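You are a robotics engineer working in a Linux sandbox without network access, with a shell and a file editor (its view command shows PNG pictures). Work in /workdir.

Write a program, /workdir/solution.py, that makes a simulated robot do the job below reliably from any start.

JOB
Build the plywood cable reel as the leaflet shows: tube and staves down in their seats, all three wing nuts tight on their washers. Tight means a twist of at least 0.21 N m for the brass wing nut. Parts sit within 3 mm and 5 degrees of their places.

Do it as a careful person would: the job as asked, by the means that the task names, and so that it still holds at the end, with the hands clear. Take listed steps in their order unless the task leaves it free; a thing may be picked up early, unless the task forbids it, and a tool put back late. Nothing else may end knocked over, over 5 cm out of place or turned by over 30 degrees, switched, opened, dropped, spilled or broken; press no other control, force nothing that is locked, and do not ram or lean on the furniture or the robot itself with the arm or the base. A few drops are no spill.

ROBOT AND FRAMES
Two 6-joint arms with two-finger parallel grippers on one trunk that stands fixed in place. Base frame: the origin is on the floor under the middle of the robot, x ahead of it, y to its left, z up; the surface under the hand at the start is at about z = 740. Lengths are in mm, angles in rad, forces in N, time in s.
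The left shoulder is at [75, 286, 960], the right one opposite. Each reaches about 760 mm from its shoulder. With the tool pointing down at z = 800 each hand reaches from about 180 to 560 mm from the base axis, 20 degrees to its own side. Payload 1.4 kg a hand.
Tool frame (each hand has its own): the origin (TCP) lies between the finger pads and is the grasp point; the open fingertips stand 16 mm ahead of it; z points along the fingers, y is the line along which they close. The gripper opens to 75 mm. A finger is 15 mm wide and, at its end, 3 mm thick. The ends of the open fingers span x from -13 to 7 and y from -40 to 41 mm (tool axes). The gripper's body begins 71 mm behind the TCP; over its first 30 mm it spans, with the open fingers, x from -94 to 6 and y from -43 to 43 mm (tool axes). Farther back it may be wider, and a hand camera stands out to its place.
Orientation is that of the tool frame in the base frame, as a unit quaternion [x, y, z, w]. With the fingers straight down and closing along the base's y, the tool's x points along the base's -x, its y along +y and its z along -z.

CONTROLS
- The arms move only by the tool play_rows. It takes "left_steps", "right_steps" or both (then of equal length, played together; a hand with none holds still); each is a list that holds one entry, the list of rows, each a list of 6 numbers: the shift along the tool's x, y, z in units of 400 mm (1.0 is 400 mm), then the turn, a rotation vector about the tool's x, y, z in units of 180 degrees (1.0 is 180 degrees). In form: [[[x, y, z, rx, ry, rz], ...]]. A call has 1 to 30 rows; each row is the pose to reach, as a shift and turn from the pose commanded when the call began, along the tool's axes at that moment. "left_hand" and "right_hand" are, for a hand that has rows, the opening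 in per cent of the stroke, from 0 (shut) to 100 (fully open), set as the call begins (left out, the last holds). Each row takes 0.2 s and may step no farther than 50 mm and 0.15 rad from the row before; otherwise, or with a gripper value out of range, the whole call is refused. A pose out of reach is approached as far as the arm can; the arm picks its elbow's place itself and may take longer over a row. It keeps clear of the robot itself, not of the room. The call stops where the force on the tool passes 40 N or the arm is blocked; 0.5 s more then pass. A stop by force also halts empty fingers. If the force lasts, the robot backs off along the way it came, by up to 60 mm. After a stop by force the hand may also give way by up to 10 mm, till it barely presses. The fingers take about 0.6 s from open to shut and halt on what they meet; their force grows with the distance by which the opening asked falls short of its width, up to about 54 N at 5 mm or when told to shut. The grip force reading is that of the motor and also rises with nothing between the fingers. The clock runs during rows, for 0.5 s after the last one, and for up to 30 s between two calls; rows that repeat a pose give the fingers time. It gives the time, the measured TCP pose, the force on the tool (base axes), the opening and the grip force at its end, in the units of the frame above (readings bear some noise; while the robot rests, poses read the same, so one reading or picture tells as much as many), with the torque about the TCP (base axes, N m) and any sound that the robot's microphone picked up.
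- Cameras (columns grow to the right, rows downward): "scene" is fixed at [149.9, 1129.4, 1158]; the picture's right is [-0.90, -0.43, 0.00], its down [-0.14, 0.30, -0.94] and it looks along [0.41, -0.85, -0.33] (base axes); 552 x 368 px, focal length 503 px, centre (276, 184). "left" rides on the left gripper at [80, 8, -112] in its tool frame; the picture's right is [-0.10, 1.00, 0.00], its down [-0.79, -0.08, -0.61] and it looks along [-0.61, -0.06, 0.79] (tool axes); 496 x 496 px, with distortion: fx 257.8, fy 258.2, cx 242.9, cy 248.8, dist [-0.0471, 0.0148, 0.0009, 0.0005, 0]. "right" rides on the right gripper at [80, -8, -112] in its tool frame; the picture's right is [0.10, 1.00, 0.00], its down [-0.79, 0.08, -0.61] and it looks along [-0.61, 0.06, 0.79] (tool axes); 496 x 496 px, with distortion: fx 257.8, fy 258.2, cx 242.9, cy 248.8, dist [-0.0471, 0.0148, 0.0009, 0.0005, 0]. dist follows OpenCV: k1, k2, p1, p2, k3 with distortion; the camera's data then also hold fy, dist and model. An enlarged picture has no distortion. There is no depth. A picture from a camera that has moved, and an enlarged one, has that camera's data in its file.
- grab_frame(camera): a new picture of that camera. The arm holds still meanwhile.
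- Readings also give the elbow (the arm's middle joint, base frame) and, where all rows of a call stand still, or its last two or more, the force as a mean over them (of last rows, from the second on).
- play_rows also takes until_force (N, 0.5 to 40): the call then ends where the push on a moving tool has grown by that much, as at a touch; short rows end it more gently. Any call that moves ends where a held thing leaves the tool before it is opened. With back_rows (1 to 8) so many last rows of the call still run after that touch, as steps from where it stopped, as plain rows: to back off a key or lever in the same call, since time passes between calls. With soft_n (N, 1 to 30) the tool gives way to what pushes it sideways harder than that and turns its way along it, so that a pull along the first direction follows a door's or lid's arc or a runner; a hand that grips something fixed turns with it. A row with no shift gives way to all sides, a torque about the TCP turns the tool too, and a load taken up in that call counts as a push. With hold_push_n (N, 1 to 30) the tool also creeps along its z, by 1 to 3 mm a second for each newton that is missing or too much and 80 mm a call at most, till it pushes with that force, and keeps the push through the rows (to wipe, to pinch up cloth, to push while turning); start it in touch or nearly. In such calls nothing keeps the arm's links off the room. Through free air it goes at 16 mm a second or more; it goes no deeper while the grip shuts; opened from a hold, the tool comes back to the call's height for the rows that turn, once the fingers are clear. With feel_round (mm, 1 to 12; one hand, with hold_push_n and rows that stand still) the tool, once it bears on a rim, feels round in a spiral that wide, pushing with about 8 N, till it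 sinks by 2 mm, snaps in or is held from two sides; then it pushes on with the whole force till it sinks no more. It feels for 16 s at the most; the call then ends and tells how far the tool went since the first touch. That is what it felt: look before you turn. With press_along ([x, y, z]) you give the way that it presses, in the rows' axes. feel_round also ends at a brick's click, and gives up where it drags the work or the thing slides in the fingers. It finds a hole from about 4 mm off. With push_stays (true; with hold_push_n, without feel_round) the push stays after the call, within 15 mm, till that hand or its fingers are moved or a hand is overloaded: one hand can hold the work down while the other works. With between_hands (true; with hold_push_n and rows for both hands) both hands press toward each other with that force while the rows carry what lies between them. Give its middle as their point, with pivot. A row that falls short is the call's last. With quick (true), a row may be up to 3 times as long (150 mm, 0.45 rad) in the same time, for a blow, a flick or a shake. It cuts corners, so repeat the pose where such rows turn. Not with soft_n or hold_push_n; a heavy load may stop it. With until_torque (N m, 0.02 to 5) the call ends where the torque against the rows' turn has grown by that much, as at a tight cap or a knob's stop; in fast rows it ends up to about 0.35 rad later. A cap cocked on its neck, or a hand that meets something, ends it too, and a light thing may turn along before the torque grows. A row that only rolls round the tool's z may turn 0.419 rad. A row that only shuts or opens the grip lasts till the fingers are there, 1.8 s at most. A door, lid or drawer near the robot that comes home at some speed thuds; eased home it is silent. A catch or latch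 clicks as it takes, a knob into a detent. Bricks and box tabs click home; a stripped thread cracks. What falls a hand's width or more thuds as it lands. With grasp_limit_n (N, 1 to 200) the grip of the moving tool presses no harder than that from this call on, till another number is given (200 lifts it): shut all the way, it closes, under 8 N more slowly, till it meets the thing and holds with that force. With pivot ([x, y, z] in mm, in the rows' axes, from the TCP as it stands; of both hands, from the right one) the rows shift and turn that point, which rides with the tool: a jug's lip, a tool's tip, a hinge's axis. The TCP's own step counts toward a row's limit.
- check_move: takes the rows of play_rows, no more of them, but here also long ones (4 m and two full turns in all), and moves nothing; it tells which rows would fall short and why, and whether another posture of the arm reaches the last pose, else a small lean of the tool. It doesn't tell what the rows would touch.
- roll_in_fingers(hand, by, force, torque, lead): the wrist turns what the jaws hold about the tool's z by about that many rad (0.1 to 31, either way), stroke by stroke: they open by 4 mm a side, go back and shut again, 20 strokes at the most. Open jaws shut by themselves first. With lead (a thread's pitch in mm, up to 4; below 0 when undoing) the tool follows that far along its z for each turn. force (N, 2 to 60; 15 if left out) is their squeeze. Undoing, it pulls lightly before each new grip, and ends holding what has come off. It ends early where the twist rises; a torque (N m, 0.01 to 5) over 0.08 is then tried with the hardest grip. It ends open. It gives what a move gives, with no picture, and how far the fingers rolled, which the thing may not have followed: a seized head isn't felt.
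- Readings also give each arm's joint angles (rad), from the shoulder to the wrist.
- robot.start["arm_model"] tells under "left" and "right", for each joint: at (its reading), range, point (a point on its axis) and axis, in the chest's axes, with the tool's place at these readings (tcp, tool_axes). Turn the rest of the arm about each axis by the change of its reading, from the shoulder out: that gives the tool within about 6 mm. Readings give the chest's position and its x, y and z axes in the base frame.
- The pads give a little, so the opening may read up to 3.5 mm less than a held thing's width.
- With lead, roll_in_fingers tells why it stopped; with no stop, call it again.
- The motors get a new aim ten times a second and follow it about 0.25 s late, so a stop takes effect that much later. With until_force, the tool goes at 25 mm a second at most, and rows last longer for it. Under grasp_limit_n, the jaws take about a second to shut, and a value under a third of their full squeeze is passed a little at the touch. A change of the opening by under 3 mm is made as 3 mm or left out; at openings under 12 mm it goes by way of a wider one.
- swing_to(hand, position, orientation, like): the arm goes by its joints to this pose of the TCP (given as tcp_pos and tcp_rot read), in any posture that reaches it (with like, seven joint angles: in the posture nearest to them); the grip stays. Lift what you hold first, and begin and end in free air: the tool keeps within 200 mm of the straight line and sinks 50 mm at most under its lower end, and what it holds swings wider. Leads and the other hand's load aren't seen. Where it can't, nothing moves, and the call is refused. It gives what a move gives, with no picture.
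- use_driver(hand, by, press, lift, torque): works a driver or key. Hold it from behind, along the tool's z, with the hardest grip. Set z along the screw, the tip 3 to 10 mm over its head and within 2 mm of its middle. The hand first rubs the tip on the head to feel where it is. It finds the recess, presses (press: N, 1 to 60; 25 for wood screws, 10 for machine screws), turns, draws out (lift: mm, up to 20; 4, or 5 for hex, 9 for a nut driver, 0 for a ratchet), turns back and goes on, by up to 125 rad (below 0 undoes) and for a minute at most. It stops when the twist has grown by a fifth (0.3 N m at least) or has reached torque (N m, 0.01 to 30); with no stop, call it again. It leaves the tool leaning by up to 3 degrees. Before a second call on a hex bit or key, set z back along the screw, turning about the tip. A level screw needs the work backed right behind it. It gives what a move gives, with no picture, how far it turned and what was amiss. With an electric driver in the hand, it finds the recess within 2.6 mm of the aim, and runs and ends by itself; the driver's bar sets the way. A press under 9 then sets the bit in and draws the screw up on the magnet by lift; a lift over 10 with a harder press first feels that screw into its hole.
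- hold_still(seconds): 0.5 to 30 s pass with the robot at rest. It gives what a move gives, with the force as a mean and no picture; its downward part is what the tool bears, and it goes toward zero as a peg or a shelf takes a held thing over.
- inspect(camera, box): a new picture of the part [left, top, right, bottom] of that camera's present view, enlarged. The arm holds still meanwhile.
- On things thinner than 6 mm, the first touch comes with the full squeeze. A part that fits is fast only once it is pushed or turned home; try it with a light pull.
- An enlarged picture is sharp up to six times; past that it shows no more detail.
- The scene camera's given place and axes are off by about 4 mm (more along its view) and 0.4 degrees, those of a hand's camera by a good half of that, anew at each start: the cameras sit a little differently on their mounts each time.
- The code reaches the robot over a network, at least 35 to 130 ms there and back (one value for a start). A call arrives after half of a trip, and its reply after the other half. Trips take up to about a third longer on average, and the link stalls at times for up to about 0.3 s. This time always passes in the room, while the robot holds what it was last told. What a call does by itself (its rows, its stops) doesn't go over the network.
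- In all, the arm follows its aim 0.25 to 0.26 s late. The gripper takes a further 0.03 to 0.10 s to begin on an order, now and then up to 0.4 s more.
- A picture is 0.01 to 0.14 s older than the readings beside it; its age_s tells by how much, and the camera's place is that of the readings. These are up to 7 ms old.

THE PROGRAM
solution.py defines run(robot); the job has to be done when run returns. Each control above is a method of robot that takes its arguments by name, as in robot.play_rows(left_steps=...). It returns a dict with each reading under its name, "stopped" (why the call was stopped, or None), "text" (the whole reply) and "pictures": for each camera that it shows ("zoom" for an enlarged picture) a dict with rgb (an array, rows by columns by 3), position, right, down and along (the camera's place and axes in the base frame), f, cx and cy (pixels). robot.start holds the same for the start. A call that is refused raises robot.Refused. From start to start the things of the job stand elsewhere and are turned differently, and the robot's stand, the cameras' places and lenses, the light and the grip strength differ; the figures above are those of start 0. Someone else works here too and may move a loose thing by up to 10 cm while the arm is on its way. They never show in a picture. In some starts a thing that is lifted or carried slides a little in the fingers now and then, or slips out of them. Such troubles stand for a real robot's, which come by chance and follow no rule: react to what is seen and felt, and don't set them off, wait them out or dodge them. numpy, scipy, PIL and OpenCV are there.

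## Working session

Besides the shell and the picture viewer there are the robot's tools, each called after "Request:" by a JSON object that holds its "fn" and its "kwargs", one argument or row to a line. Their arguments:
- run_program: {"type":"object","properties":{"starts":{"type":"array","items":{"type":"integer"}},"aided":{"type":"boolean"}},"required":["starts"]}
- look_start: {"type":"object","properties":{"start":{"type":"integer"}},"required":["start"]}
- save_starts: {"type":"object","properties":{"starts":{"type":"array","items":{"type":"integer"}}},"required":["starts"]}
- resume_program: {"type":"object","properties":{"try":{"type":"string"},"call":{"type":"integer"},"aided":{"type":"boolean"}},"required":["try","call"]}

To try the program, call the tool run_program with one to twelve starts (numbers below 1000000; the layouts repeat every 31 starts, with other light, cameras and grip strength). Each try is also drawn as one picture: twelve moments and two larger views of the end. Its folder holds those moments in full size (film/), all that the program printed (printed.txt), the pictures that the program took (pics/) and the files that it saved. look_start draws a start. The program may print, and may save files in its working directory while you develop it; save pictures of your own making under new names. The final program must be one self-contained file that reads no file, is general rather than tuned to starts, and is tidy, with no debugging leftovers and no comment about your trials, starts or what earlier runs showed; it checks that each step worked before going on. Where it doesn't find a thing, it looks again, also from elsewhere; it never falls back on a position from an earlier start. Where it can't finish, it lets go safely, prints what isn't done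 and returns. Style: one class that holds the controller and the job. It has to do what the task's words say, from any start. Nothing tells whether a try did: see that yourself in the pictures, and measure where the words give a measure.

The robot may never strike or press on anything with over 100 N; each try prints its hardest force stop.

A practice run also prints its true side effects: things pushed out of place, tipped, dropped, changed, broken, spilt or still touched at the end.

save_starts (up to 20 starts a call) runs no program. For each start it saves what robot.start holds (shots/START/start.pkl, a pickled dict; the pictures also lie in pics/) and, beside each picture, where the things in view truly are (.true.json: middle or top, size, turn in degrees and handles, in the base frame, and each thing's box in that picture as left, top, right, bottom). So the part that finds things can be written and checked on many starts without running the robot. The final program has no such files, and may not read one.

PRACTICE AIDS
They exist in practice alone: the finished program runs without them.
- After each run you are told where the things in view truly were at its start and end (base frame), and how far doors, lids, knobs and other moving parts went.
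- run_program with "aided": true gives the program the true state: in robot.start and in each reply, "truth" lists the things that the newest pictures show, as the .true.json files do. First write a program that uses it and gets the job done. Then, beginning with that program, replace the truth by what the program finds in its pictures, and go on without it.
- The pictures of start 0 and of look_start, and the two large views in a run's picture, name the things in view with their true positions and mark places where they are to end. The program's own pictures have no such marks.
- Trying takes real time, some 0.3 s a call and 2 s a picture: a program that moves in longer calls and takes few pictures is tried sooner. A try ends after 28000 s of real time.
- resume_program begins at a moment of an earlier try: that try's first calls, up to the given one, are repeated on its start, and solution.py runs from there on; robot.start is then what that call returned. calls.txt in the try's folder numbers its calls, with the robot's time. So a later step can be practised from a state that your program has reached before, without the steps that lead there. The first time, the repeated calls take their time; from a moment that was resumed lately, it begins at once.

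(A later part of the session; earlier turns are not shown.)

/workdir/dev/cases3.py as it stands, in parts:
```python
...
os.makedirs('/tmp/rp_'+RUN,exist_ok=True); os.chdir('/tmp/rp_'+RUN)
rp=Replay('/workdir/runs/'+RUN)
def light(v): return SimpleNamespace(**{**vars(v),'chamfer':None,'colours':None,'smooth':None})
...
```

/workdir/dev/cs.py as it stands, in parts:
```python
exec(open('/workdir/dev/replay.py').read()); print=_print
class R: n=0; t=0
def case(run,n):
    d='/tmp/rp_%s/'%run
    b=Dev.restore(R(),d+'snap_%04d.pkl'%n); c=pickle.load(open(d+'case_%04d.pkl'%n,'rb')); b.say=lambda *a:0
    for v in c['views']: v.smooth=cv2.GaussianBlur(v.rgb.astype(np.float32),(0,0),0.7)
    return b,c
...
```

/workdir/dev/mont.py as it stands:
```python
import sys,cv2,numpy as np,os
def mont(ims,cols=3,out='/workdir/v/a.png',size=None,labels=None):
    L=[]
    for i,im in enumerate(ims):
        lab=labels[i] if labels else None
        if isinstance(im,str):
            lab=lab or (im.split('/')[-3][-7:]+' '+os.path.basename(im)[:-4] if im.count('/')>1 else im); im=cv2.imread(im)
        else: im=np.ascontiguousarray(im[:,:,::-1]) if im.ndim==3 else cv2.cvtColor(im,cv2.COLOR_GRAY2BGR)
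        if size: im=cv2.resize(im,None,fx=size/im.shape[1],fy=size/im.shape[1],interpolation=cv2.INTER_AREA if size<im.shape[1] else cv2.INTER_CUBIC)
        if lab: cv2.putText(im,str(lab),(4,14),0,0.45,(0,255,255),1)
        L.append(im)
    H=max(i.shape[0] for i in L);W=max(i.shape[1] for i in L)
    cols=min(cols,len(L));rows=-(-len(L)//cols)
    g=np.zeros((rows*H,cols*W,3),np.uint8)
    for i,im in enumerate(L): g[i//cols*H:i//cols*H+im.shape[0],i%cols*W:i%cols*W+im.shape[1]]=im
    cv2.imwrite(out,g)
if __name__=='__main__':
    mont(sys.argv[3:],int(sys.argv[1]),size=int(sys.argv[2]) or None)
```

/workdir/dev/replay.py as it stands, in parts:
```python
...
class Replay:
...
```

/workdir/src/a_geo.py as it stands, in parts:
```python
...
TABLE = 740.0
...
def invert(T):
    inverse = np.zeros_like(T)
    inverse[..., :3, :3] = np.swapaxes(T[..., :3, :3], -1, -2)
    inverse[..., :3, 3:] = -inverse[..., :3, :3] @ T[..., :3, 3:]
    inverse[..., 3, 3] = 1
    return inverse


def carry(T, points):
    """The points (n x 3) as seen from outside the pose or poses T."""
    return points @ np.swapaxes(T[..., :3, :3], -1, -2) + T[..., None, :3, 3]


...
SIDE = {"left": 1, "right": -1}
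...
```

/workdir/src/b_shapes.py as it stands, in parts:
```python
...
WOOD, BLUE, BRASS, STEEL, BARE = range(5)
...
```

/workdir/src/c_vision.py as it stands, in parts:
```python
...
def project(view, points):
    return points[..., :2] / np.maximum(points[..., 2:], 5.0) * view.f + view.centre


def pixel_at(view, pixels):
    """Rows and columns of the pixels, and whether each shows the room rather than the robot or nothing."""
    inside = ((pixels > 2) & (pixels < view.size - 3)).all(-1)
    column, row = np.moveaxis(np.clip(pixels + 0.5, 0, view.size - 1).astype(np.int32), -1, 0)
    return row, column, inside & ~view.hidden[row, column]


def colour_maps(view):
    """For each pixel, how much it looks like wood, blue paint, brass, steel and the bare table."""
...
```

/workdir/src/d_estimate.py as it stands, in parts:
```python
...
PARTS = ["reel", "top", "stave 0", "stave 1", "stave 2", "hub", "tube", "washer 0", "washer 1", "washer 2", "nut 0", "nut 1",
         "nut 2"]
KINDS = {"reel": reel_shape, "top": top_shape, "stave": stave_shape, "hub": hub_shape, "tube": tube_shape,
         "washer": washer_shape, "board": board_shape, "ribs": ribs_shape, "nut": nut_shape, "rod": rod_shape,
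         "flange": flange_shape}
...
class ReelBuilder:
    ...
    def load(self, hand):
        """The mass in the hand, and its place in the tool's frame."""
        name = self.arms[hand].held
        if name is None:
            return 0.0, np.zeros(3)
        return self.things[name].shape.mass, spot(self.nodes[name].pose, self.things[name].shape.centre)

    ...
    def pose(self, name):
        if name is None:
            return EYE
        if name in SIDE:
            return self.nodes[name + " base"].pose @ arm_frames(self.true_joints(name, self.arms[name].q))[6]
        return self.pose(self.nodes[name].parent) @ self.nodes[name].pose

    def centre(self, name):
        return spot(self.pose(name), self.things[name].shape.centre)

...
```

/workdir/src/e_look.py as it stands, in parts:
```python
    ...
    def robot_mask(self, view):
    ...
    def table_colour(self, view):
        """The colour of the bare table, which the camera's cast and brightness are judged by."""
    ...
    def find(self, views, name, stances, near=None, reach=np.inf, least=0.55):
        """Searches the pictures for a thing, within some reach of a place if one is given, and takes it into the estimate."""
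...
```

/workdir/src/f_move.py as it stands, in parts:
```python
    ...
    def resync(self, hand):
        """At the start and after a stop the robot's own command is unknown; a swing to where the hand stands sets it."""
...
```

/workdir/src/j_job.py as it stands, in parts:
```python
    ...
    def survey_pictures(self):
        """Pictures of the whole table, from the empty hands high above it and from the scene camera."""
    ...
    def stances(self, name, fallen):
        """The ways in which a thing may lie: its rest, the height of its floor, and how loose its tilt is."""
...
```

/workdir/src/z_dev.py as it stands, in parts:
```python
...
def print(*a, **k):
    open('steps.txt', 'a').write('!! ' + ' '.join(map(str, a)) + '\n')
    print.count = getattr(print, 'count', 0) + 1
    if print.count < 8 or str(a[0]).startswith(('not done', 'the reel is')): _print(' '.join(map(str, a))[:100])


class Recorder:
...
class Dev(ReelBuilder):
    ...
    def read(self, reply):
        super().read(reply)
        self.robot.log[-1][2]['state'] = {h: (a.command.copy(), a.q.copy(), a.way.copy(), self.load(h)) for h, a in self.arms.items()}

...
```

View /workdir/v/a.png

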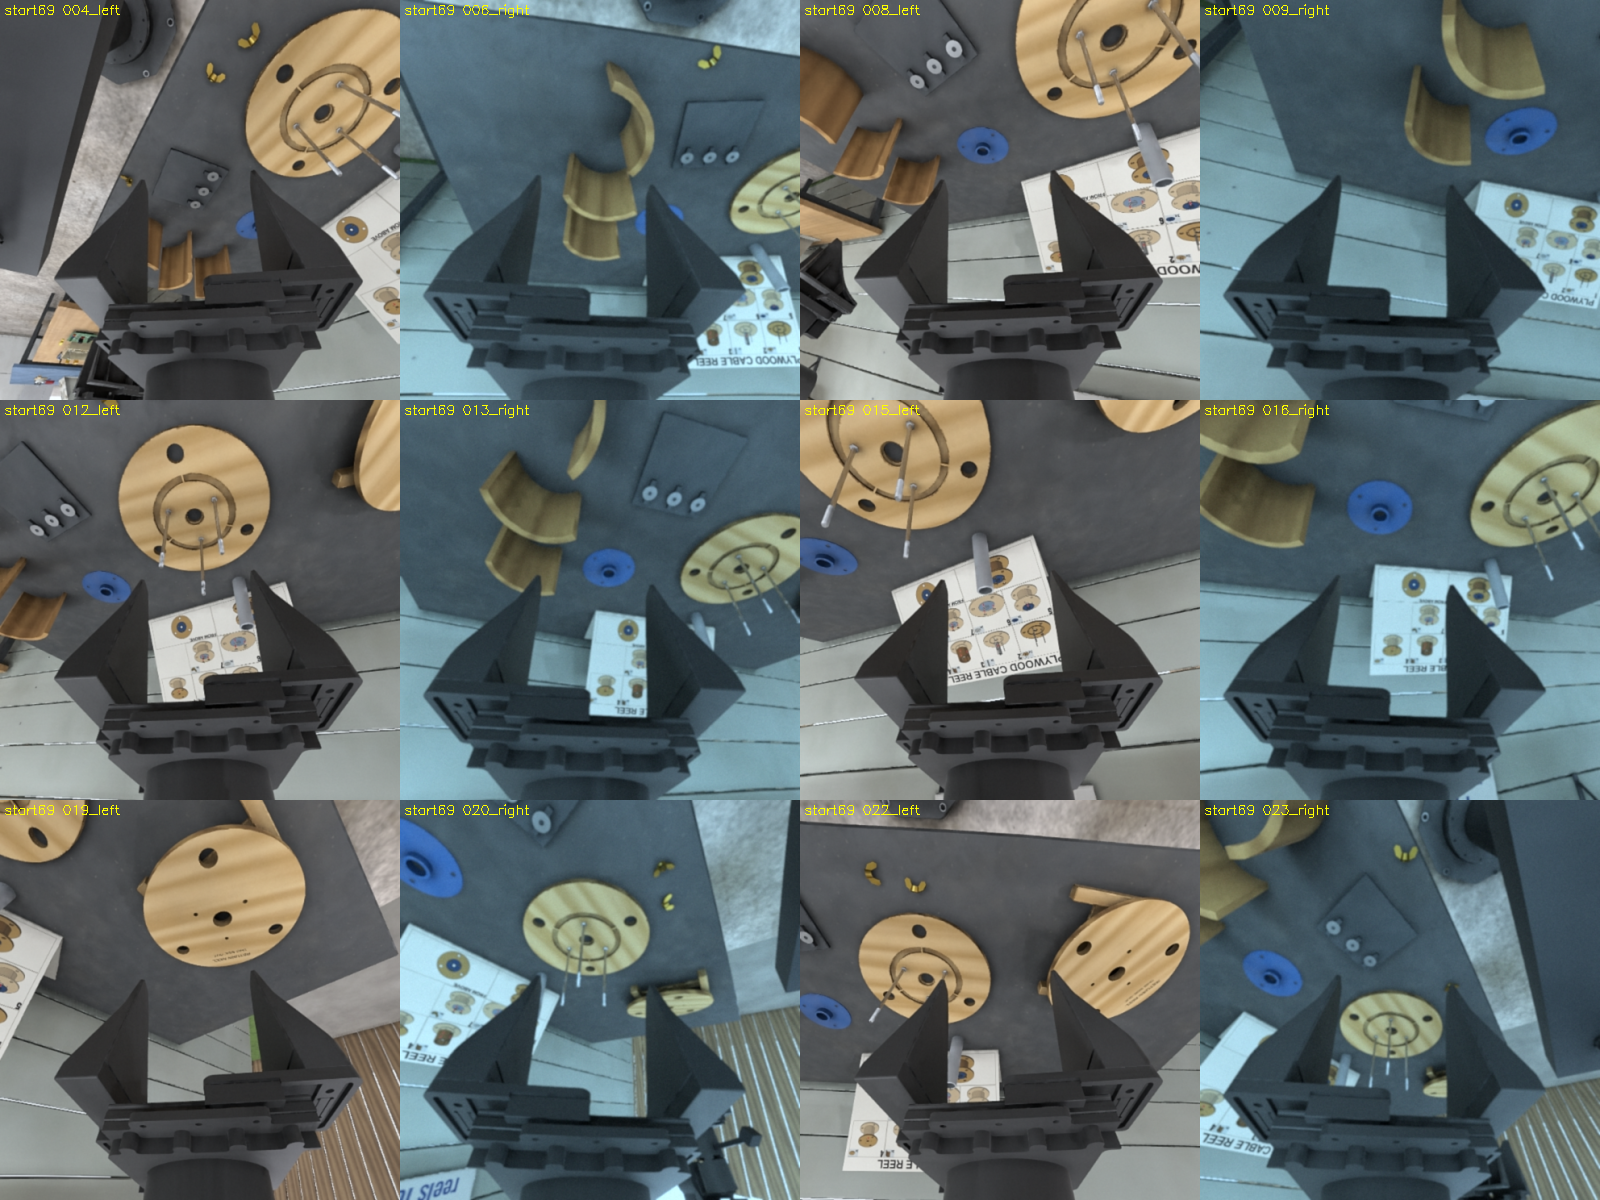

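```bash
cd /tmp; cat > /tmp/s69.py <<'EOF'
import sys; RUN=sys.argv[1]
exec(open('/workdir/dev/replay.py').read()); print=_print
os.makedirs('/tmp/rp_'+RUN,exist_ok=True); os.chdir('/tmp/rp_'+RUN)
rp=Replay('/workdir/runs/'+RUN); b=Dev(Recorder(rp))
for h in SIDE: b.resync(h)
views=b.survey_pictures()
print([v.white.round() for v in views])
for name in PARTS:
    t0=time.time(); ok=b.find(views,name,b.stances(name,False))
    print(name,ok,b.finds[-1][1],b.centre(name).round() if ok else '', '%.1fs'%(time.time()-t0))
mont([x for v in views[:6] for x in (v.rgb,(colour_maps(v)[STEEL]*255).astype(np.uint8))],4,size=400)
EOF
OMP_NUM_THREADS=1 python3 /tmp/s69.py 038_start69
```

```text
[array([77., 79., 81.], dtype=float32), array([127., 131., 103.], dtype=float32), array([83., 85., 87.], dtype=float32), array([98., 98., 77.], dtype=float32), array([78., 81., 83.], dtype=float32), array([126., 131., 103.], dtype=float32), array([80., 83., 85.], dtype=float32), array([137., 146., 111.], dtype=float32), array([75., 77., 80.], dtype=float32), array([153., 161., 127.], dtype=float32), array([79., 81., 83.], dtype=float32), array([137., 146., 116.], dtype=float32), array([91., 89., 88.], dtype=float32)]
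reel True 0.74 [492. 186. 746.] 6.5s
top True 0.98 [435. 560. 770.] 0.6s
stave 0 False 0.28  3.8s
stave 1 False 0.29  3.9s
stave 2 False 0.35  3.9s
hub True 0.84 [618. -98. 742.] 0.9s
tube True 0.68 [699. 236. 808.] 1.1s
washer 0 False 0.42  3.2s
washer 1 False 0.42  3.0s
washer 2 False 0.42  3.1s
nut 0 True 0.83 [300. 128. 747.] 0.4s
nut 1 True 0.81 [316. 193. 747.] 0.4s
nut 2 True 0.84 [ 263. -132.  746.] 0.4s
```

View /workdir/v/a.png

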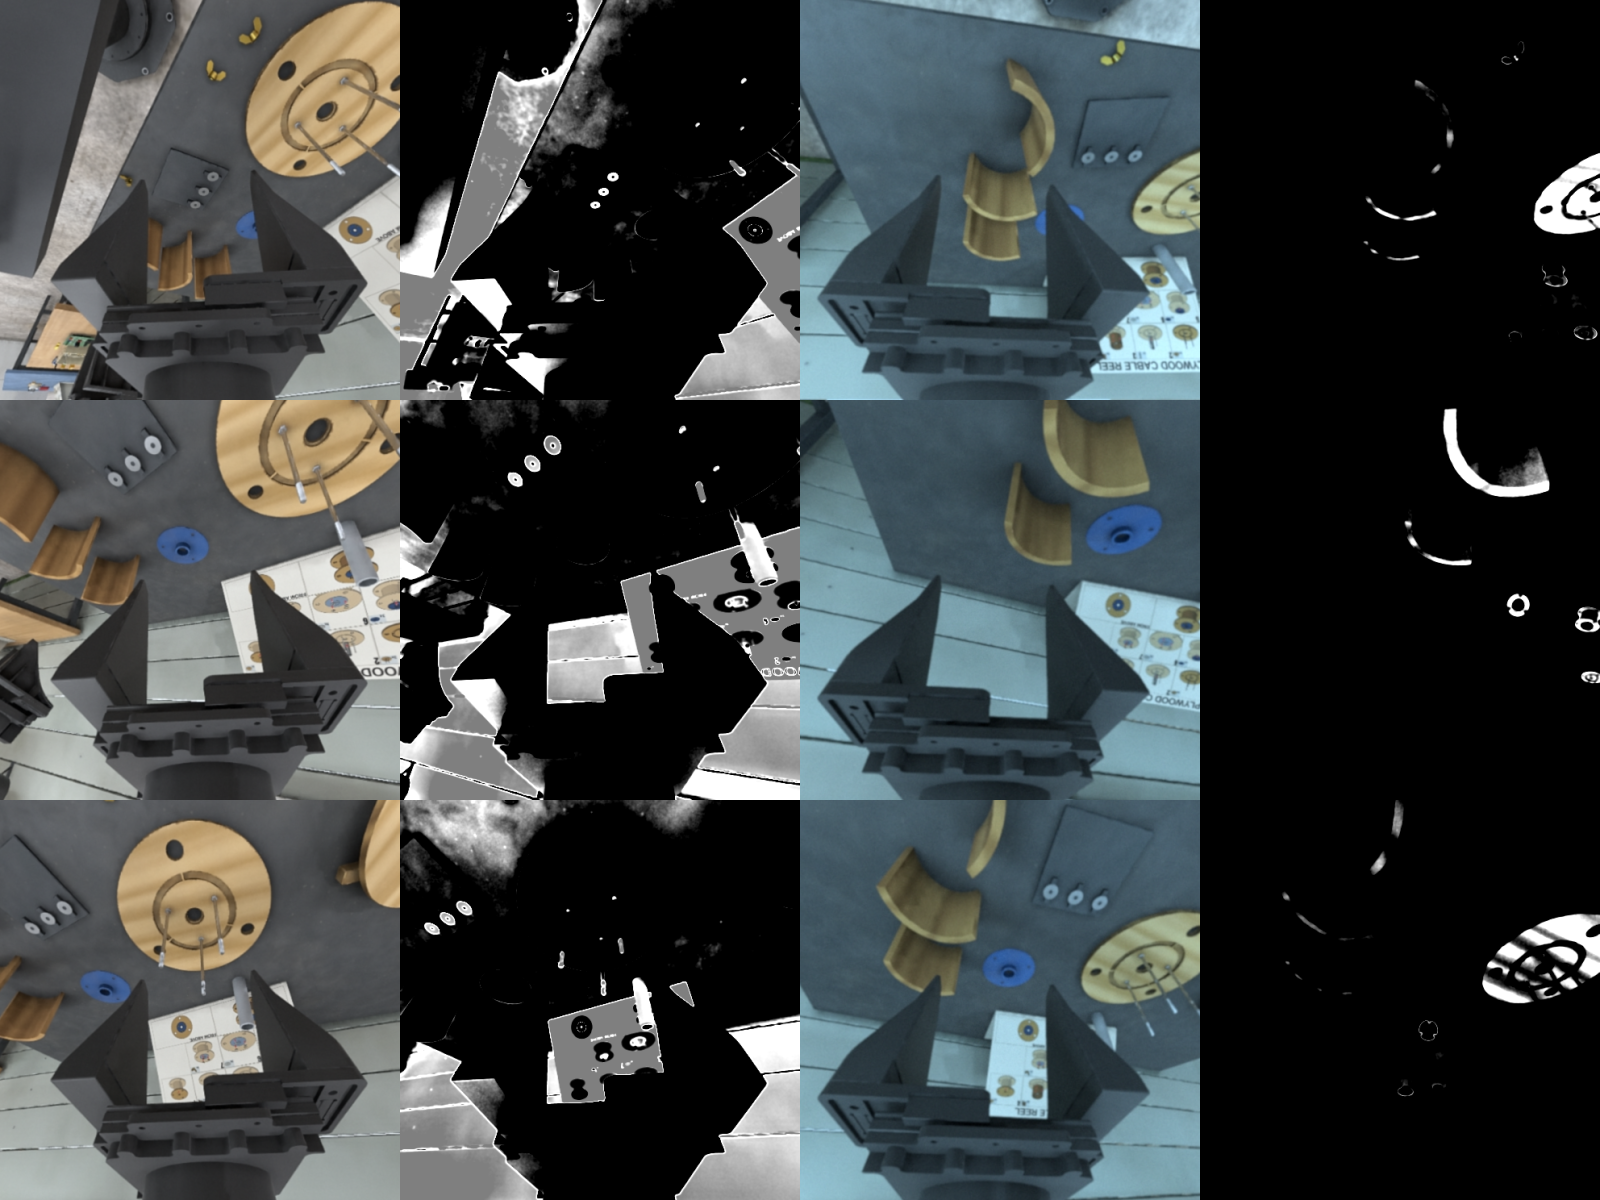

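```bash
cd /workdir; sed -n 95,301p src/b_shapes.py
```

```text
    edges = np.concatenate([edges, np.c_[widths[0], widths[1], np.zeros(len(edges))][:, None]], 1)
    low, high = place.min(0), place.max(0)
    samples = np.random.default_rng(0).uniform(low - 16, high + 16, (60000, 3))
    depth = distance(samples)
    inside, around = samples[depth < 0], samples[(depth > 7) & (depth < 16)]
    centre = inside.mean(0)
    rests = [shift(*-spot(attitude, centre)[:2], -carry(attitude, place)[:, 2].min()) @ attitude
             for attitude in turn("y", np.radians(tilts))]
    return SimpleNamespace(distance=distance, edges=edges, low=low, high=high, inside=inside[:60], around=around[:200],
                           parts=[part for solid in solids if not solid.cut for part in solid.parts],
                           centre=centre, radius=norm(place - centre).max(), outline=thin(place, 1.5 * step),
                           grasps=grasps, colour=colour, period=period, mass=mass, rests=rests)


def thin(points, spacing):
    return points[np.unique(np.floor(points / spacing), axis=0, return_index=True)[1]]


# ---------------------------------------------------------------- the parts

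PLY = 12.0
GROOVE = 6.0
ROD_TOP = 147.0
HUB_PLATE = 2.0
BOARD = 8.0
RIB = 8.0
FINGERTIP = 16.0
HEADINGS = np.arange(24) * PI / 12
# At this lean the wrist's middle stands right over the grasp, so it keeps its place while a nut is turned.
NUT_LEAN = 0.26
ROD_PLACES = polar(48.0, THIRDS + PI / 3)
WOOD, BLUE, BRASS, STEEL, BARE = range(5)
TINTS = np.array([[1, 0, -0.5], [-1, 0, 1], [0.5, 0.5, -0.8], [0.2, 0.2, 0.6]])


def pinch(point, heading, lean, width, spare, cost=0.0, by_tips=False, floor=False, rest=EYE, final=True):
    """A grasp in a thing's frame, given for one of its rests. The point is the TCP, or by_tips the fingertips.

    With floor the fingertips stand on a surface there. Without a width, the thing turns as it likes in the jaws. The jaws
    come wider by spare; where that is negative, they hold by spreading in a hole.
    """
    pose = pointing(point, heading, lean)
    if by_tips or floor:
        x = 5 * np.sin(1.6 * lean)
        pose = shift(z=6 * abs(np.sin(lean)) - x * np.sin(lean)) @ pose @ shift(-x, 0, -FINGERTIP)
    return SimpleNamespace(pose=invert(rest) @ pose, up=rest[2, :3], width=width, opening=(width or 0) + spare, cost=cost,
                           shut=width + 12 if spare < 0 else 0, floor=floor, final=final, held=invert(pose) @ rest)


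def drive_holes():
    return [ring(0, 12.65, -PLY, 0, at, cut="through") for at in polar(105.0, THIRDS)]


def reel_shape():
    """The bottom flange with its rods; the origin is the middle of its upper face."""
    solids = [ring(0, 134, -PLY, 0), *drive_holes(), ring(62.85, 75.05, -GROOVE, 0, cut="blind"),
              ring(0, 17.2, -GROOVE, 0, cut="blind"), ring(0, 13.3, -PLY, -GROOVE, cut="through")]
    solids += [ring(0, 2.8, 0, ROD_TOP - 22, at) for at in ROD_PLACES]
    grasps = [pinch(rod + 75 * UP, heading, lean, 5.6, 24) for rod in ROD_PLACES for heading in HEADINGS
              for lean in (0.6, 0.8, 1.0)]
    grasps += [pinch(rod + 137 * UP, heading, lean, 5.6, 14, by_tips=True, final=False) for rod in ROD_PLACES
               for heading in HEADINGS for lean in (0.3, 0.6, 0.9)]
    return make_shape(solids, 6.0, grasps, WOOD, 2 * PI / 3, 0.55)


def flange_shape():
    """What shows of either flange when other parts stand on it."""
    return make_shape([ring(0, 134, -PLY, 0), *drive_holes()], 6.0, [], WOOD, 2 * PI / 3)


def rod_shape():
    """The threaded end of a rod; the origin is its tip."""
    solids = [block([*polar(3.0, HEADINGS, -22.0), *polar(3.0, HEADINGS, -1.2), *polar(1.85, HEADINGS)])]
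    return make_shape(solids, 1.2, [], STEEL, 0)


def top_shape():
    solids = [ring(0, 134, -PLY, 0), *drive_holes(), ring(0, 16.45, -PLY, 0, cut="through")]
    solids += [ring(0, 3.6, -PLY, 0, at, cut="through") for at in ROD_PLACES]
    grasps = [pinch(polar(7.8 * lean - 4.4, heading, -10.0), heading, lean, 23.5, -19, 4 * abs(lean - 0.35), by_tips=True)
              for heading in HEADINGS for lean in (0.2, 0.35, 0.5, 0.65, 0.8)]
    return make_shape(solids, 6.0, grasps, WOOD, 2 * PI / 3, 0.45)


def stave_shape():
    """The origin is on the drum's axis, at the stave's foot. Grasps from which the camera sees that foot cost less."""
    grasps = [pinch(polar(68.5, angle, 115 + 3 * max(lean, 0)), angle + side * PI / 2, lean, 11.5, 18,
                    abs(lean - 0.2) + 12 * max(-lean, 0) + 2.5 * max(-side * angle, 0))
              for angle in np.linspace(-0.8, 0.8, 9) for side in (-1, 1) for lean in np.arange(-0.5, 1.3, 0.25)]
    grasps += [pinch(polar(68.7, -0.9 * side, 113), side * (PI / 2 - 0.85), lean, 11, 18, 3.0)
               for side in (-1, 1) for lean in (0.75, 1.0, 1.2, 1.4, 1.57)]
    grasps += [pinch(polar(68.7, -0.9 * side, 63), side * (PI / 2 - 0.85), lean, 11, 18, 3.0, final=False)
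               for side in (-1, 1) for lean in np.arange(0.75, 2.4, 0.27)]
    for side, lean in [(-1, 0), (-1, 0.5), (1, 0), (1, 0.5)]:
        # With its hollow down a stave can be reached only by one end and from a little above; it squares up in the jaws.
        grasps.append(pinch(polar(68.5, 0, 118), side * PI / 2, lean, 11.5, 22, 12.0, final=False))
        grasps[-1].pose = shift(68.5, 0, 124) @ turn("y", 0.27) @ shift(-68.5, 0, -124) @ grasps[-1].pose
    return make_shape([ring(64, 74, 0, 126, half=np.radians(57.8))], 5.0, grasps, WOOD, 2 * PI, 0.1, (0, 90, -90))


def tube_shape():
    grasps = [pinch(120 * UP, heading, lean, 32, 20, abs(lean - 0.2) + 6 * max(-lean, 0)) for heading in HEADINGS
              for lean in (-0.5, -0.25, 0, 0.25, 0.5, 0.75, 1.0, 1.2, 1.4, 1.57)]
    grasps += [pinch(polar(depth, heading, 68), heading, PI / 2 + lean, 32, spare, cost, by_tips=True, final=False)
               for depth, spare, cost in ((6, 14, 2.0), (3, 11, 10.0)) for heading in HEADINGS
               for lean in (-0.6, -0.3, 0, 0.3, 0.6, 0.85)]
    return make_shape([ring(12.6, 16, 0, 136)], 4.0, grasps, STEEL, 0, 0.06, (0, 90))


def hub_shape():
    solids = [ring(0, 62, 0, HUB_PLATE), ring(0, 17, HUB_PLATE, 16), ring(0, 13.3, 0, 16, cut="through")]
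    solids += [ring(0, 3.5, 0, HUB_PLATE, at, cut="through") for at in ROD_PLACES]
    grasps = [pinch(HUB_PLATE * UP, heading, lean, 34, 16, abs(lean - 0.2), floor=True) for heading in HEADINGS
              for lean in (-0.4, -0.2, 0, 0.2, 0.4, 0.6, 0.75, 0.85)]
    grasps += [pinch(polar(-3, heading, 7), heading, 0.95, 34, 16, 4.0, by_tips=True) for heading in HEADINGS]
    return make_shape(solids, 4.0, grasps, BLUE, 2 * PI / 3, 0.1)


def washer_shape():
    grasps = [pinch(-RIB * UP, heading, lean, 22, 14, 2 * abs(lean - 0.25), floor=True) for heading in HEADINGS
              for lean in (-0.2, 0, 0.2, 0.4, 0.6, 0.75)]
    grasps += [pinch(0 * UP, heading, lean, 22, 14, 20 + 10 * lean, floor=True) for heading in HEADINGS
               for lean in (0, 0.3, 0.6, 0.8)]
    grasps += [pinch(0 * UP, heading, lean, None, 40, 35, floor=True, final=False) for heading in HEADINGS for lean in (0.2, 0.6)]
    return make_shape([ring(3.3, 11.5, 0, 2)], 1.8, grasps, STEEL, 0, 0.006)


def nut_shape():
    """The origin is the middle of the bearing face; the wings reach along y."""
    wing = [(6.8, 1.7), (13, 4.9), (16.5, 13.9), (14, 18), (9, 17), (4.9, 8.2)]
    solids = [block([*polar(7, HEADINGS), *polar(5.9, HEADINGS, 8)]), ring(0, 3.3, 0, 8, cut="through")]
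    solids += [block([(x, side * y, z) for y, z in wing for x in (-1.5, 1.5)]) for side in (-1, 1)]
    shape = make_shape(solids, 1.3, [], BRASS, 2 * PI, 0.012, (113, 0, 161))
    shape.grasps = [pinch(polar(-1.7, heading), heading, NUT_LEAN, 13.5, 18, floor=True) for heading in (PI / 2, -PI / 2)]
    for rest in shape.rests:
        shape.grasps += [pinch(spot(rest, 14 * UP) * LEVEL, heading, lean, 33, 14, 1.0, floor=True, rest=rest, final=False)
                         for heading in (0, PI) for lean in (0, 0.12) if rest is not shape.rests[1]]
        shape.grasps += [pinch(spot(rest, (8 + 6 * across) * UP) * LEVEL, heading, lean, None, 50, 10 + 5 * across,
                               floor=True, rest=rest, final=False)
                         for heading, across in zip(HEADINGS, np.cos(HEADINGS) ** 2) for lean in (0.3, 0.55, 0.8)]
    return shape


def board_shape():
    return make_shape([box((-65, 65), (-65, 65), (0, BOARD))], 6.0, [])


def ribs_shape():
    """The three ribs on the board that bear the washers, with a margin."""
    solids = [box((16, 54), (y - 6, y + 6), (0, BOARD + RIB - 0.5)) for y in (-44, 0, 44)]
    return make_shape(solids, 6.0, [])


def looks_round(shape, pose):
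    return shape.period < PI and pose[2, 2] > 0.7


def nearest_rest(shape, pose):
    return max(shape.rests, key=lambda rest: rest[2, :3] @ pose[2, :3])


def standing(shape, pose, rest, floor):
    """The pose nearest to the given one in which the shape lies in this rest on a level floor."""
    R = pose[:3, :3] @ rest[:3, :3].T
    yaw = np.arctan2(R[1, 0] - R[0, 1], R[0, 0] + R[1, 1])
    return shift(*spot(pose, shape.centre)[:2], floor) @ turn("z", yaw) @ rest


def kind_of(name):
    return name.split()[0]


# ---------------------------------------------------------------- the gripper

FINGER_SECTIONS = [(16, -5.6, 3), (5, -16, 5), (-11, -31, 8.5), (-25, -44, 14), (-38, -58, 19), (-51, -94, 26),
                   (-71, -94, 26)]
ARM_BALLS = [(1, (0, 0, z), 48) for z in (60, 130, 200, 264)] + [(2, (x, 0, 50), 42) for x in (50, 100, 150, 200, 245)]
ARM_BALLS += [(3, (30, 0, 10), 40), (3, (74, 0, 42), 36), (4, (0, 0, 0), 38), (5, (40, 0, 0), 36), (5, (72, 0, 0), 42)]


def gripper_pieces(opening):
    """The corners of the convex pieces of the gripper, in the tool's frame."""
    pieces = []
    for side in (-1, 1):
        rims = [[(x, side * (opening / 2 + y), z) for x in (6, back) for y in (0, thickness)]
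                for z, back, thickness in FINGER_SECTIONS]
        pieces += [np.array(a + b) for a, b in zip(rims, rims[1:])]
    for xs, ys, zs in (((-94, 6), (-44, 44), (-86, -71)), ((-73, -15), (-29, 29), (-170, -86))):
        pieces.append(np.array([(x, y, z) for x in xs for y in ys for z in zs], float))
    return pieces


@lru_cache(maxsize=None)
def gripper_balls(hand, opening):
    """Balls (x, y, z, radius) that cover the gripper and its camera; they are small near the fingertips."""
    balls = []
    depths, backs, thicknesses = np.array(FINGER_SECTIONS)[::-1].T
    for z in (16, 12, 7, 1, -6, -14, -23, -33, -44, -56, -67):
        back, thickness = np.interp(z, depths, backs), np.interp(z, depths, thicknesses)
        radius = thickness / 2
        count = int((6 - back - thickness) / max(4.0, 0.8 * thickness)) + 2
        for x in np.linspace(6 - radius, back + radius, count):
            balls += [(x, side * (opening / 2 + radius), min(z, FINGERTIP - radius), radius) for side in (-1, 1)]
    balls += [(x, y, -79, 14) for x in np.linspace(-82, -6, 5) for y in (-33, -11, 11, 33)]
    balls += [(x, 8 * SIDE[hand], -118, 9) for x in (0, 18, 36, 54)] + [(82, 8 * SIDE[hand], -118, 16)]
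    return np.array(balls)
```

Request:
{"fn": "save_starts", "kwargs": {
  "starts": [200,201,202,203,204,205,206,207,208,209,210,211,212,213,214,215,216,217,218,219]
}}

```text
shots/200: start.pkl, pics/000_scene.true.json, pics/000_right.true.json, pics/000_left.true.json
shots/201: start.pkl, pics/000_scene.true.json, pics/000_right.true.json, pics/000_left.true.json
shots/202: start.pkl, pics/000_scene.true.json, pics/000_right.true.json, pics/000_left.true.json
shots/203: start.pkl, pics/000_scene.true.json, pics/000_right.true.json, pics/000_left.true.json
shots/204: start.pkl, pics/000_scene.true.json, pics/000_right.true.json, pics/000_left.true.json
shots/205: start.pkl, pics/000_scene.true.json, pics/000_right.true.json, pics/000_left.true.json
shots/206: start.pkl, pics/000_scene.true.json, pics/000_right.true.json, pics/000_left.true.json
shots/207: start.pkl, pics/000_scene.true.json, pics/000_right.true.json, pics/000_left.true.json
shots/208: start.pkl, pics/000_scene.true.json, pics/000_right.true.json, pics/000_left.true.json
shots/209: start.pkl, pics/000_scene.true.json, pics/000_right.true.json, pics/000_left.true.json
shots/210: start.pkl, pics/000_scene.true.json, pics/000_right.true.json, pics/000_left.true.json
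shots/211: start.pkl, pics/000_scene.true.json, pics/000_right.true.json, pics/000_left.true.json
shots/212: start.pkl, pics/000_scene.true.json, pics/000_right.true.json, pics/000_left.true.json
shots/213: start.pkl, pics/000_scene.true.json, pics/000_right.true.json, pics/000_left.true.json
shots/214: start.pkl, pics/000_scene.true.json, pics/000_right.true.json, pics/000_left.true.json
shots/215: start.pkl, pics/000_scene.true.json, pics/000_right.true.json, pics/000_left.true.json
shots/216: start.pkl, pics/000_scene.true.json, pics/000_right.true.json, pics/000_left.true.json
shots/217: start.pkl, pics/000_scene.true.json, pics/000_right.true.json, pics/000_left.true.json
shots/218: start.pkl, pics/000_scene.true.json, pics/000_right.true.json, pics/000_left.true.json
shots/219: start.pkl, pics/000_scene.true.json, pics/000_right.true.json, pics/000_left.true.json
```

```bash
cd /tmp; cat > /tmp/c1.py <<'EOF'
exec(open('/workdir/dev/replay.py').read()); print=_print
class Rb:
    n=0;t=0
rows=[]; ims=[]
shapes=None
for s in sorted(map(int,os.listdir('/workdir/shots'))):
    r=Rb(); r.start=pickle.load(open(f'/workdir/shots/{s}/start.pkl','rb'))
    if shapes is None: b=Dev(r); shapes=b.shapes; KINDS.clear()
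    else: b=Dev(r); b.shapes=shapes
    o=[]
    for cam in ('left','right','scene'):
        v=b.lenses[cam]; v.pose=b.pose(cam+' camera'); v.hidden=b.robot_mask(v)
        x, y = np.meshgrid(np.arange(320, 760, 10.0), np.arange(-450, 700, 10.0))
        row, column, shown = pixel_at(v, project(v, carry(invert(v.pose), np.c_[x.ravel(), y.ravel(), np.full(x.size, TABLE)])))
        c=v.smooth[row[shown],column[shown]]
        g=np.median(v.smooth[ndimage.binary_erosion(v.hidden,iterations=12)],0) if cam!='scene' else np.median(c,0)
        n=c/g; grey=c[np.ptp(n,axis=1)<0.25*n.max(1)]; w=np.median(grey,0) if len(grey) else g*0
        old=b.table_colour(v)
        o.append('%s g%4.2f %4.2f w%4.2f %4.2f %3d sh%.2f%s'%(cam[0],g[0]/g[1],g[2]/g[1],w[0]/w[1],w[2]/w[1],w[1],len(grey)/max(1,len(c)),' BAD' if np.abs(old/w-1).max()>0.12 else '    '))
    print('%3d'%s,' | '.join(o))
EOF
OMP_NUM_THREADS=1 python3 /tmp/c1.py 2>&1 | tail -60
```

```text
  0 l g1.02 0.99 w1.02 0.98  81 sh0.74     | r g1.04 0.97 w1.03 0.98  84 sh0.56     | s g1.05 0.96 w1.03 0.97  80 sh0.58    
  1 l g1.07 0.89 w1.05 0.89  79 sh0.71     | r g1.04 0.93 w1.03 0.94  69 sh0.66     | s g1.05 0.92 w1.05 0.93  74 sh0.60    
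  2 l g0.98 1.03 w0.98 1.01  96 sh0.73     | r g0.99 1.01 w0.99 1.00  75 sh0.65     | s g1.01 1.00 w1.00 1.01  94 sh0.57    
  3 l g0.99 1.00 w0.97 1.01  98 sh0.59     | r g1.04 0.99 w1.01 1.00  96 sh0.66     | s g1.06 0.93 w1.05 0.96  74 sh0.62    
  4 l g1.05 0.91 w1.04 0.92  99 sh0.74     | r g1.02 0.92 w1.01 0.93  93 sh0.66     | s g1.01 0.90 w1.00 0.93  96 sh0.66    
  5 l g1.03 0.98 w1.02 0.97  88 sh0.57     | r g1.02 0.97 w1.02 0.97 100 sh0.73     | s g1.03 0.97 w1.01 0.97  94 sh0.59    
  6 l g1.00 1.03 w0.99 1.02  95 sh0.64     | r g1.00 1.01 w1.00 1.00  92 sh0.65     | s g1.01 0.98 w1.00 1.01  81 sh0.65    
  7 l g0.99 0.99 w0.98 0.98  84 sh0.66     | r g0.96 1.03 w0.96 1.02  91 sh0.65     | s g1.01 0.98 w1.00 0.99  84 sh0.58    
  8 l g1.03 0.93 w1.01 0.94  66 sh0.64     | r g0.99 0.96 w0.99 0.97  78 sh0.61     | s g0.98 0.98 w0.97 0.99  86 sh0.59    
  9 l g0.96 1.05 w0.97 1.02  97 sh0.58     | r g0.98 1.04 w0.98 1.01  87 sh0.63     | s g1.01 0.95 w1.00 0.99  95 sh0.60    
 10 l g1.00 0.96 w0.99 0.96  79 sh0.58     | r g1.02 0.94 w1.01 0.95  79 sh0.72     | s g1.02 0.94 w1.01 0.95  81 sh0.59    
 11 l g1.11 0.89 w1.09 0.90 101 sh0.71     | r g1.05 0.92 w1.04 0.93 100 sh0.69     | s g1.02 0.92 w1.01 0.93 109 sh0.62    
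 12 l g1.00 0.99 w0.99 0.99  81 sh0.59     | r g0.97 1.00 w0.97 1.00  87 sh0.77     | s g1.02 0.94 w1.02 0.98  78 sh0.67    
 13 l g1.04 1.00 w1.04 1.00 107 sh0.64     | r g1.03 0.98 w1.02 0.98  96 sh0.68     | s g1.09 0.90 w1.06 0.95  76 sh0.61    
 14 l g1.06 0.94 w1.05 0.95  73 sh0.67     | r g1.05 0.96 w1.03 0.97  80 sh0.79     | s g1.05 0.95 w1.03 0.96  88 sh0.56    
 15 l g0.99 0.99 w0.98 0.99  86 sh0.67     | r g1.02 0.97 w1.02 0.96  85 sh0.72     | s g1.00 0.97 w0.98 0.99  76 sh0.64    
 16 l g0.98 0.96 w0.98 0.96  76 sh0.66     | r g0.99 0.98 w0.99 0.98  80 sh0.73     | s g1.01 0.96 w0.99 0.97  75 sh0.60    
 17 l g1.01 0.97 w1.00 0.98  89 sh0.58     | r g1.04 0.95 w1.03 0.96  96 sh0.69     | s g0.98 0.96 w0.96 1.00  81 sh0.66    
 18 l g1.04 0.97 w1.02 0.98  81 sh0.69     | r g1.03 0.95 w1.01 0.96  95 sh0.69     | s g1.03 0.95 w1.02 0.96  87 sh0.61    
 19 l g1.03 0.94 w1.01 0.94  80 sh0.59     | r g1.07 0.91 w1.05 0.92  73 sh0.82     | s g1.06 0.90 w1.03 0.92  75 sh0.55    
 20 l g1.06 0.96 w1.05 0.96  99 sh0.65     | r g1.01 1.00 w1.01 1.00  88 sh0.68     | s g1.06 0.95 w1.05 0.96  89 sh0.61    
 21 l g0.98 1.04 w0.98 1.03  91 sh0.56     | r g0.99 1.02 w1.00 1.01  89 sh0.74     | s g1.00 1.01 w0.98 1.02  89 sh0.57    
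 22 l g1.01 0.99 w1.00 0.99  84 sh0.57     | r g1.07 0.96 w1.06 0.97  78 sh0.86     | s g1.01 1.00 w1.00 1.01  78 sh0.60    
 23 l g0.97 0.99 w0.96 0.99  88 sh0.70     | r g1.04 0.96 w1.03 0.97  92 sh0.72     | s g1.03 0.96 w1.02 0.96  78 sh0.57    
 24 l g1.03 0.98 w1.03 0.96  80 sh0.65     | r g1.05 0.93 w1.04 0.92  82 sh0.75     | s g1.09 0.92 w1.07 0.93  72 sh0.57    
 25 l g1.06 0.93 w1.05 0.92  93 sh0.59     | r g1.06 0.92 w1.05 0.92  88 sh0.67     | s g1.06 0.93 w1.05 0.93  99 sh0.57    
 26 l g0.98 0.97 w0.97 0.97  84 sh0.68     | r g0.96 0.98 w0.96 0.98  97 sh0.68     | s g0.92 0.99 w0.92 1.00 100 sh0.65    
 27 l g0.96 0.99 w0.95 1.00  84 sh0.72     | r g1.01 0.98 w1.00 0.98  70 sh0.69     | s g1.05 0.96 w1.03 0.97  74 sh0.57    
 28 l g1.01 0.96 w1.00 0.97  88 sh0.66     | r g1.04 0.94 w1.03 0.95  88 sh0.69     | s g0.99 0.90 w0.98 0.91  76 sh0.56    
 29 l g1.03 0.97 w1.02 0.97  86 sh0.53     | r g1.06 0.91 w1.05 0.91  85 sh0.55     | s g0.97 0.96 w0.96 0.97  94 sh0.61    
 30 l g1.02 0.98 w1.02 0.98  75 sh0.67     | r g0.98 0.97 w0.98 0.98  77 sh0.67     | s g0.99 0.94 w0.99 0.96  76 sh0.75    
200 l g1.05 0.92 w1.04 0.93  62 sh0.63     | r g1.05 0.93 w1.04 0.93  84 sh0.73     | s g1.05 0.92 w1.02 0.94  82 sh0.58    
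201 l g0.96 1.02 w0.95 1.01  98 sh0.67     | r g0.96 1.02 w0.97 0.99 101 sh0.65     | s g0.99 0.97 w0.98 0.98  84 sh0.65    
202 l g1.02 0.97 w0.99 0.97  89 sh0.70     | r g1.01 0.97 w0.99 0.98  73 sh0.68     | s g1.00 0.95 w0.99 0.98  72 sh0.57    
203 l g0.93 1.01 w0.93 1.02  71 sh0.59     | r g1.01 0.95 w0.99 0.96  80 sh0.61     | s g0.98 0.95 w0.97 0.99  81 sh0.61    
204 l g1.00 1.00 w1.00 0.99  89 sh0.71     | r g1.02 0.98 w1.01 0.97  91 sh0.72     | s g1.04 0.96 w1.02 0.97  93 sh0.59    
205 l g1.05 0.96 w1.03 0.97  78 sh0.57     | r g0.99 1.01 w0.98 1.00  70 sh0.72     | s g1.06 0.98 w1.01 0.99  94 sh0.52    
206 l g1.03 0.92 w1.02 0.93  87 sh0.66     | r g1.01 0.95 w1.00 0.95  66 sh0.75     | s g1.01 0.93 w1.00 0.94  75 sh0.61    
207 l g1.00 1.03 w1.00 1.01  96 sh0.58     | r g1.03 1.00 w1.04 0.97  92 sh0.66     | s g1.04 0.97 w1.02 0.98  86 sh0.54    
208 l g1.02 0.98 w1.01 0.99  73 sh0.61     | r g1.03 0.98 w1.02 0.98  84 sh0.65     | s g1.00 1.02 w0.98 1.03  84 sh0.57    
209 l g1.07 0.96 w1.05 0.97  90 sh0.70     | r g1.12 0.94 w1.10 0.95  99 sh0.72     | s g1.04 0.99 w1.02 1.00  77 sh0.56    
210 l g1.03 0.94 w1.03 0.94  73 sh0.65     | r g1.03 0.96 w1.02 0.96  76 sh0.58     | s g1.02 0.92 w1.00 0.94  83 sh0.56    
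211 l g1.05 0.99 w1.05 0.98  84 sh0.66     | r g1.03 0.99 w1.01 0.99  87 sh0.73     | s g1.07 0.95 w1.06 0.96  73 sh0.56    
212 l g1.04 0.89 w1.02 0.90  63 sh0.71     | r g1.05 0.91 w1.04 0.92  73 sh0.74     | s g1.02 0.93 w1.01 0.94  85 sh0.64    
213 l g1.00 1.01 w1.00 1.01  92 sh0.70     | r g1.00 1.01 w1.00 1.01 102 sh0.70     | s g1.04 0.96 w1.02 0.97  88 sh0.59    
214 l g1.01 0.99 w1.01 0.97  94 sh0.62     | r g1.00 0.99 w1.00 0.96 100 sh0.69     | s g1.02 0.98 w1.01 0.99  97 sh0.58    
215 l g0.98 0.94 w0.98 0.95  71 sh0.56     | r g0.96 0.98 w0.95 0.98  88 sh0.57     | s g0.98 0.96 w0.98 0.97  78 sh0.62    
216 l g1.04 0.95 w1.03 0.95  91 sh0.66     | r g1.04 0.97 w1.04 0.96  86 sh0.67     | s g1.08 0.96 w1.03 0.97  78 sh0.56    
217 l g1.07 0.90 w1.05 0.91  69 sh0.74     | r g1.03 0.92 w1.01 0.93  79 sh0.59     | s g1.08 0.91 w1.04 0.92  83 sh0.56    
218 l g0.96 1.01 w0.96 1.01  86 sh0.66     | r g0.96 1.02 w0.95 1.01  89 sh0.70     | s g1.02 0.96 w1.02 0.97  99 sh0.62    
219 l g0.98 1.03 w0.98 1.02  70 sh0.72     | r g1.01 1.01 w1.00 1.00  71 sh0.64     | s g1.00 0.98 w1.00 0.99  74 sh0.57    
```

```bash
cd /tmp; cat > /tmp/c2.py <<'EOF'
import glob,cv2,numpy as np
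for r in sorted(glob.glob('/workdir/runs/03[2-8]_start*')):
    o=[]
    for cam in ('left','right'):
        fs=sorted(glob.glob(r+'/pics/*_%s.png'%cam),key=lambda f:int(f.split('/')[-1].split('_')[0]))
        if not fs: continue
        g=np.array([np.median(cv2.imread(f)[420:480,200:300,::-1].reshape(-1,3),0) for f in fs[:7]])
        o.append(' '.join('%.2f/%.2f/%d'%(a/b,c/b,b) for a,b,c in g[[0,1,-1]]))
    print(r[-11:],' | '.join(o))
EOF
python3 /tmp/c2.py; cd /workdir; python3 dev/mont.py 3 496 runs/038_start69/pics/000_*.png; cat runs/038_start69/pics/000_right.json | head -c 600
```

```text
032_start43 0.98/1.02/44 0.95/1.02/41 0.96/1.02/50 | 0.98/0.98/52 0.98/0.98/53 1.00/0.98/52
032_start47 0.98/0.96/49 1.00/0.98/42 1.00/0.96/48 | 1.00/0.92/53 1.00/0.93/59 1.02/0.94/52
032_start52 1.02/0.97/58 1.02/0.96/56 1.02/0.97/58 | 1.02/0.98/55 1.04/0.98/55 1.02/0.96/52
032_start56 0.98/1.05/62 0.97/1.10/58 0.98/1.07/61 | 0.97/1.03/60 0.98/1.02/63 0.98/1.00/62
{"position": [225.6, -144.1, 1068.5], "right": [-0.1024, 0.9947, 0.0118], "down": [0.7899, 0.0741, 0.6088], "along": [0.6047, 0.0717, -0.7932], "f": 257.8, "cx": 242.9, "cy": 248.8, "fy": 258.2, "dist": [-0.0471, 0.0148, 0.0009, 0.0005, 0], "model": "radial", "age_s": 0.123}Traceback (most recent call last):
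  File "/tmp/c2.py", line 8, in <module>
    o.append(' '.join('%.2f/%.2f/%d'%(a/b,c/b,b) for a,b,c in g[[0,1,-1]]))
                                                              ~^^^^^^^^^^
IndexError: index 1 is out of bounds for axis 0 with size 1
```

View /workdir/v/a.png

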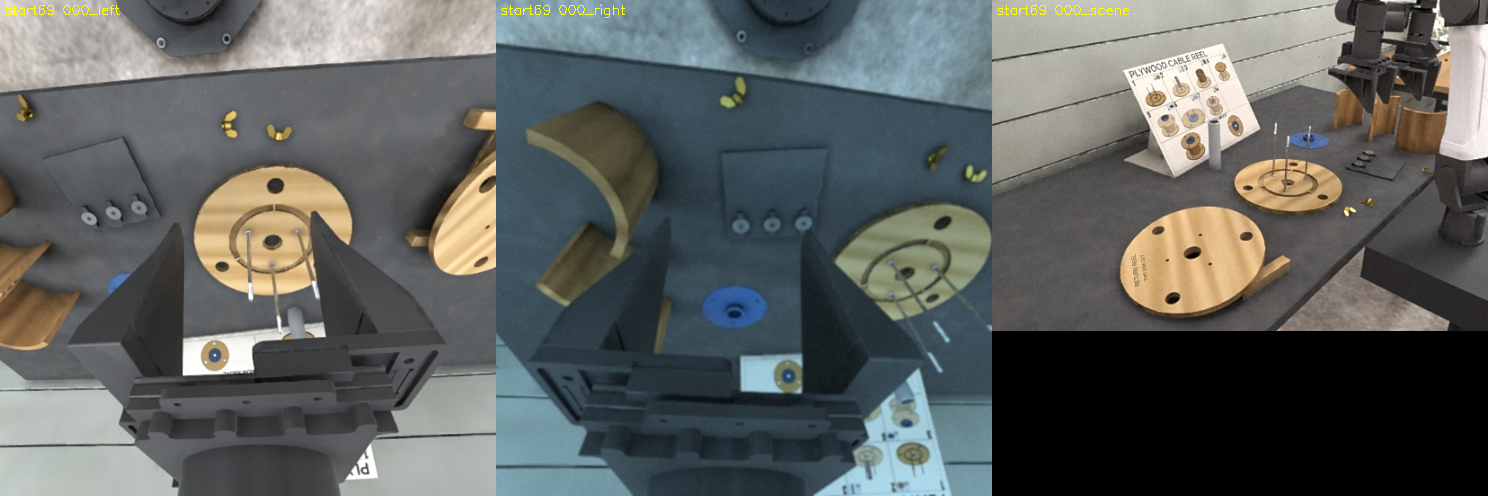

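Request:
{"fn": "save_starts", "kwargs": {
  "starts": [220,221,222,223,224,225,226,227,228,229,230,231,232,233,234,235,236,237,238,239]
}}

```text
shots/220: start.pkl, pics/000_scene.true.json, pics/000_right.true.json, pics/000_left.true.json
shots/221: start.pkl, pics/000_scene.true.json, pics/000_right.true.json, pics/000_left.true.json
shots/222: start.pkl, pics/000_scene.true.json, pics/000_right.true.json, pics/000_left.true.json
shots/223: start.pkl, pics/000_scene.true.json, pics/000_right.true.json, pics/000_left.true.json
shots/224: start.pkl, pics/000_scene.true.json, pics/000_right.true.json, pics/000_left.true.json
shots/225: start.pkl, pics/000_scene.true.json, pics/000_right.true.json, pics/000_left.true.json
shots/226: start.pkl, pics/000_scene.true.json, pics/000_right.true.json, pics/000_left.true.json
shots/227: start.pkl, pics/000_scene.true.json, pics/000_right.true.json, pics/000_left.true.json
shots/228: start.pkl, pics/000_scene.true.json, pics/000_right.true.json, pics/000_left.true.json
shots/229: start.pkl, pics/000_scene.true.json, pics/000_right.true.json, pics/000_left.true.json
shots/230: start.pkl, pics/000_scene.true.json, pics/000_right.true.json, pics/000_left.true.json
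shots/231: start.pkl, pics/000_scene.true.json, pics/000_right.true.json, pics/000_left.true.json
shots/232: start.pkl, pics/000_scene.true.json, pics/000_right.true.json, pics/000_left.true.json
shots/233: start.pkl, pics/000_scene.true.json, pics/000_right.true.json, pics/000_left.true.json
shots/234: start.pkl, pics/000_scene.true.json, pics/000_right.true.json, pics/000_left.true.json
shots/235: start.pkl, pics/000_scene.true.json, pics/000_right.true.json, pics/000_left.true.json
shots/236: start.pkl, pics/000_scene.true.json, pics/000_right.true.json, pics/000_left.true.json
shots/237: start.pkl, pics/000_scene.true.json, pics/000_right.true.json, pics/000_left.true.json
shots/238: start.pkl, pics/000_scene.true.json, pics/000_right.true.json, pics/000_left.true.json
shots/239: start.pkl, pics/000_scene.true.json, pics/000_right.true.json, pics/000_left.true.json
```

Request:
{"fn": "save_starts", "kwargs": {
  "starts": [240,241,242,243,244,245,246,247,248,249,250,251,252,253,254,255,256,257,258,259]
}}

```text
shots/240: start.pkl, pics/000_scene.true.json, pics/000_right.true.json, pics/000_left.true.json
shots/241: start.pkl, pics/000_scene.true.json, pics/000_right.true.json, pics/000_left.true.json
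shots/242: start.pkl, pics/000_scene.true.json, pics/000_right.true.json, pics/000_left.true.json
shots/243: start.pkl, pics/000_scene.true.json, pics/000_right.true.json, pics/000_left.true.json
shots/244: start.pkl, pics/000_scene.true.json, pics/000_right.true.json, pics/000_left.true.json
shots/245: start.pkl, pics/000_scene.true.json, pics/000_right.true.json, pics/000_left.true.json
shots/246: start.pkl, pics/000_scene.true.json, pics/000_right.true.json, pics/000_left.true.json
shots/247: start.pkl, pics/000_scene.true.json, pics/000_right.true.json, pics/000_left.true.json
shots/248: start.pkl, pics/000_scene.true.json, pics/000_right.true.json, pics/000_left.true.json
shots/249: start.pkl, pics/000_scene.true.json, pics/000_right.true.json, pics/000_left.true.json
shots/250: start.pkl, pics/000_scene.true.json, pics/000_right.true.json, pics/000_left.true.json
shots/251: start.pkl, pics/000_scene.true.json, pics/000_right.true.json, pics/000_left.true.json
shots/252: start.pkl, pics/000_scene.true.json, pics/000_right.true.json, pics/000_left.true.json
shots/253: start.pkl, pics/000_scene.true.json, pics/000_right.true.json, pics/000_left.true.json
shots/254: start.pkl, pics/000_scene.true.json, pics/000_right.true.json, pics/000_left.true.json
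shots/255: start.pkl, pics/000_scene.true.json, pics/000_right.true.json, pics/000_left.true.json
shots/256: start.pkl, pics/000_scene.true.json, pics/000_right.true.json, pics/000_left.true.json
shots/257: start.pkl, pics/000_scene.true.json, pics/000_right.true.json, pics/000_left.true.json
shots/258: start.pkl, pics/000_scene.true.json, pics/000_right.true.json, pics/000_left.true.json
shots/259: start.pkl, pics/000_scene.true.json, pics/000_right.true.json, pics/000_left.true.json
```

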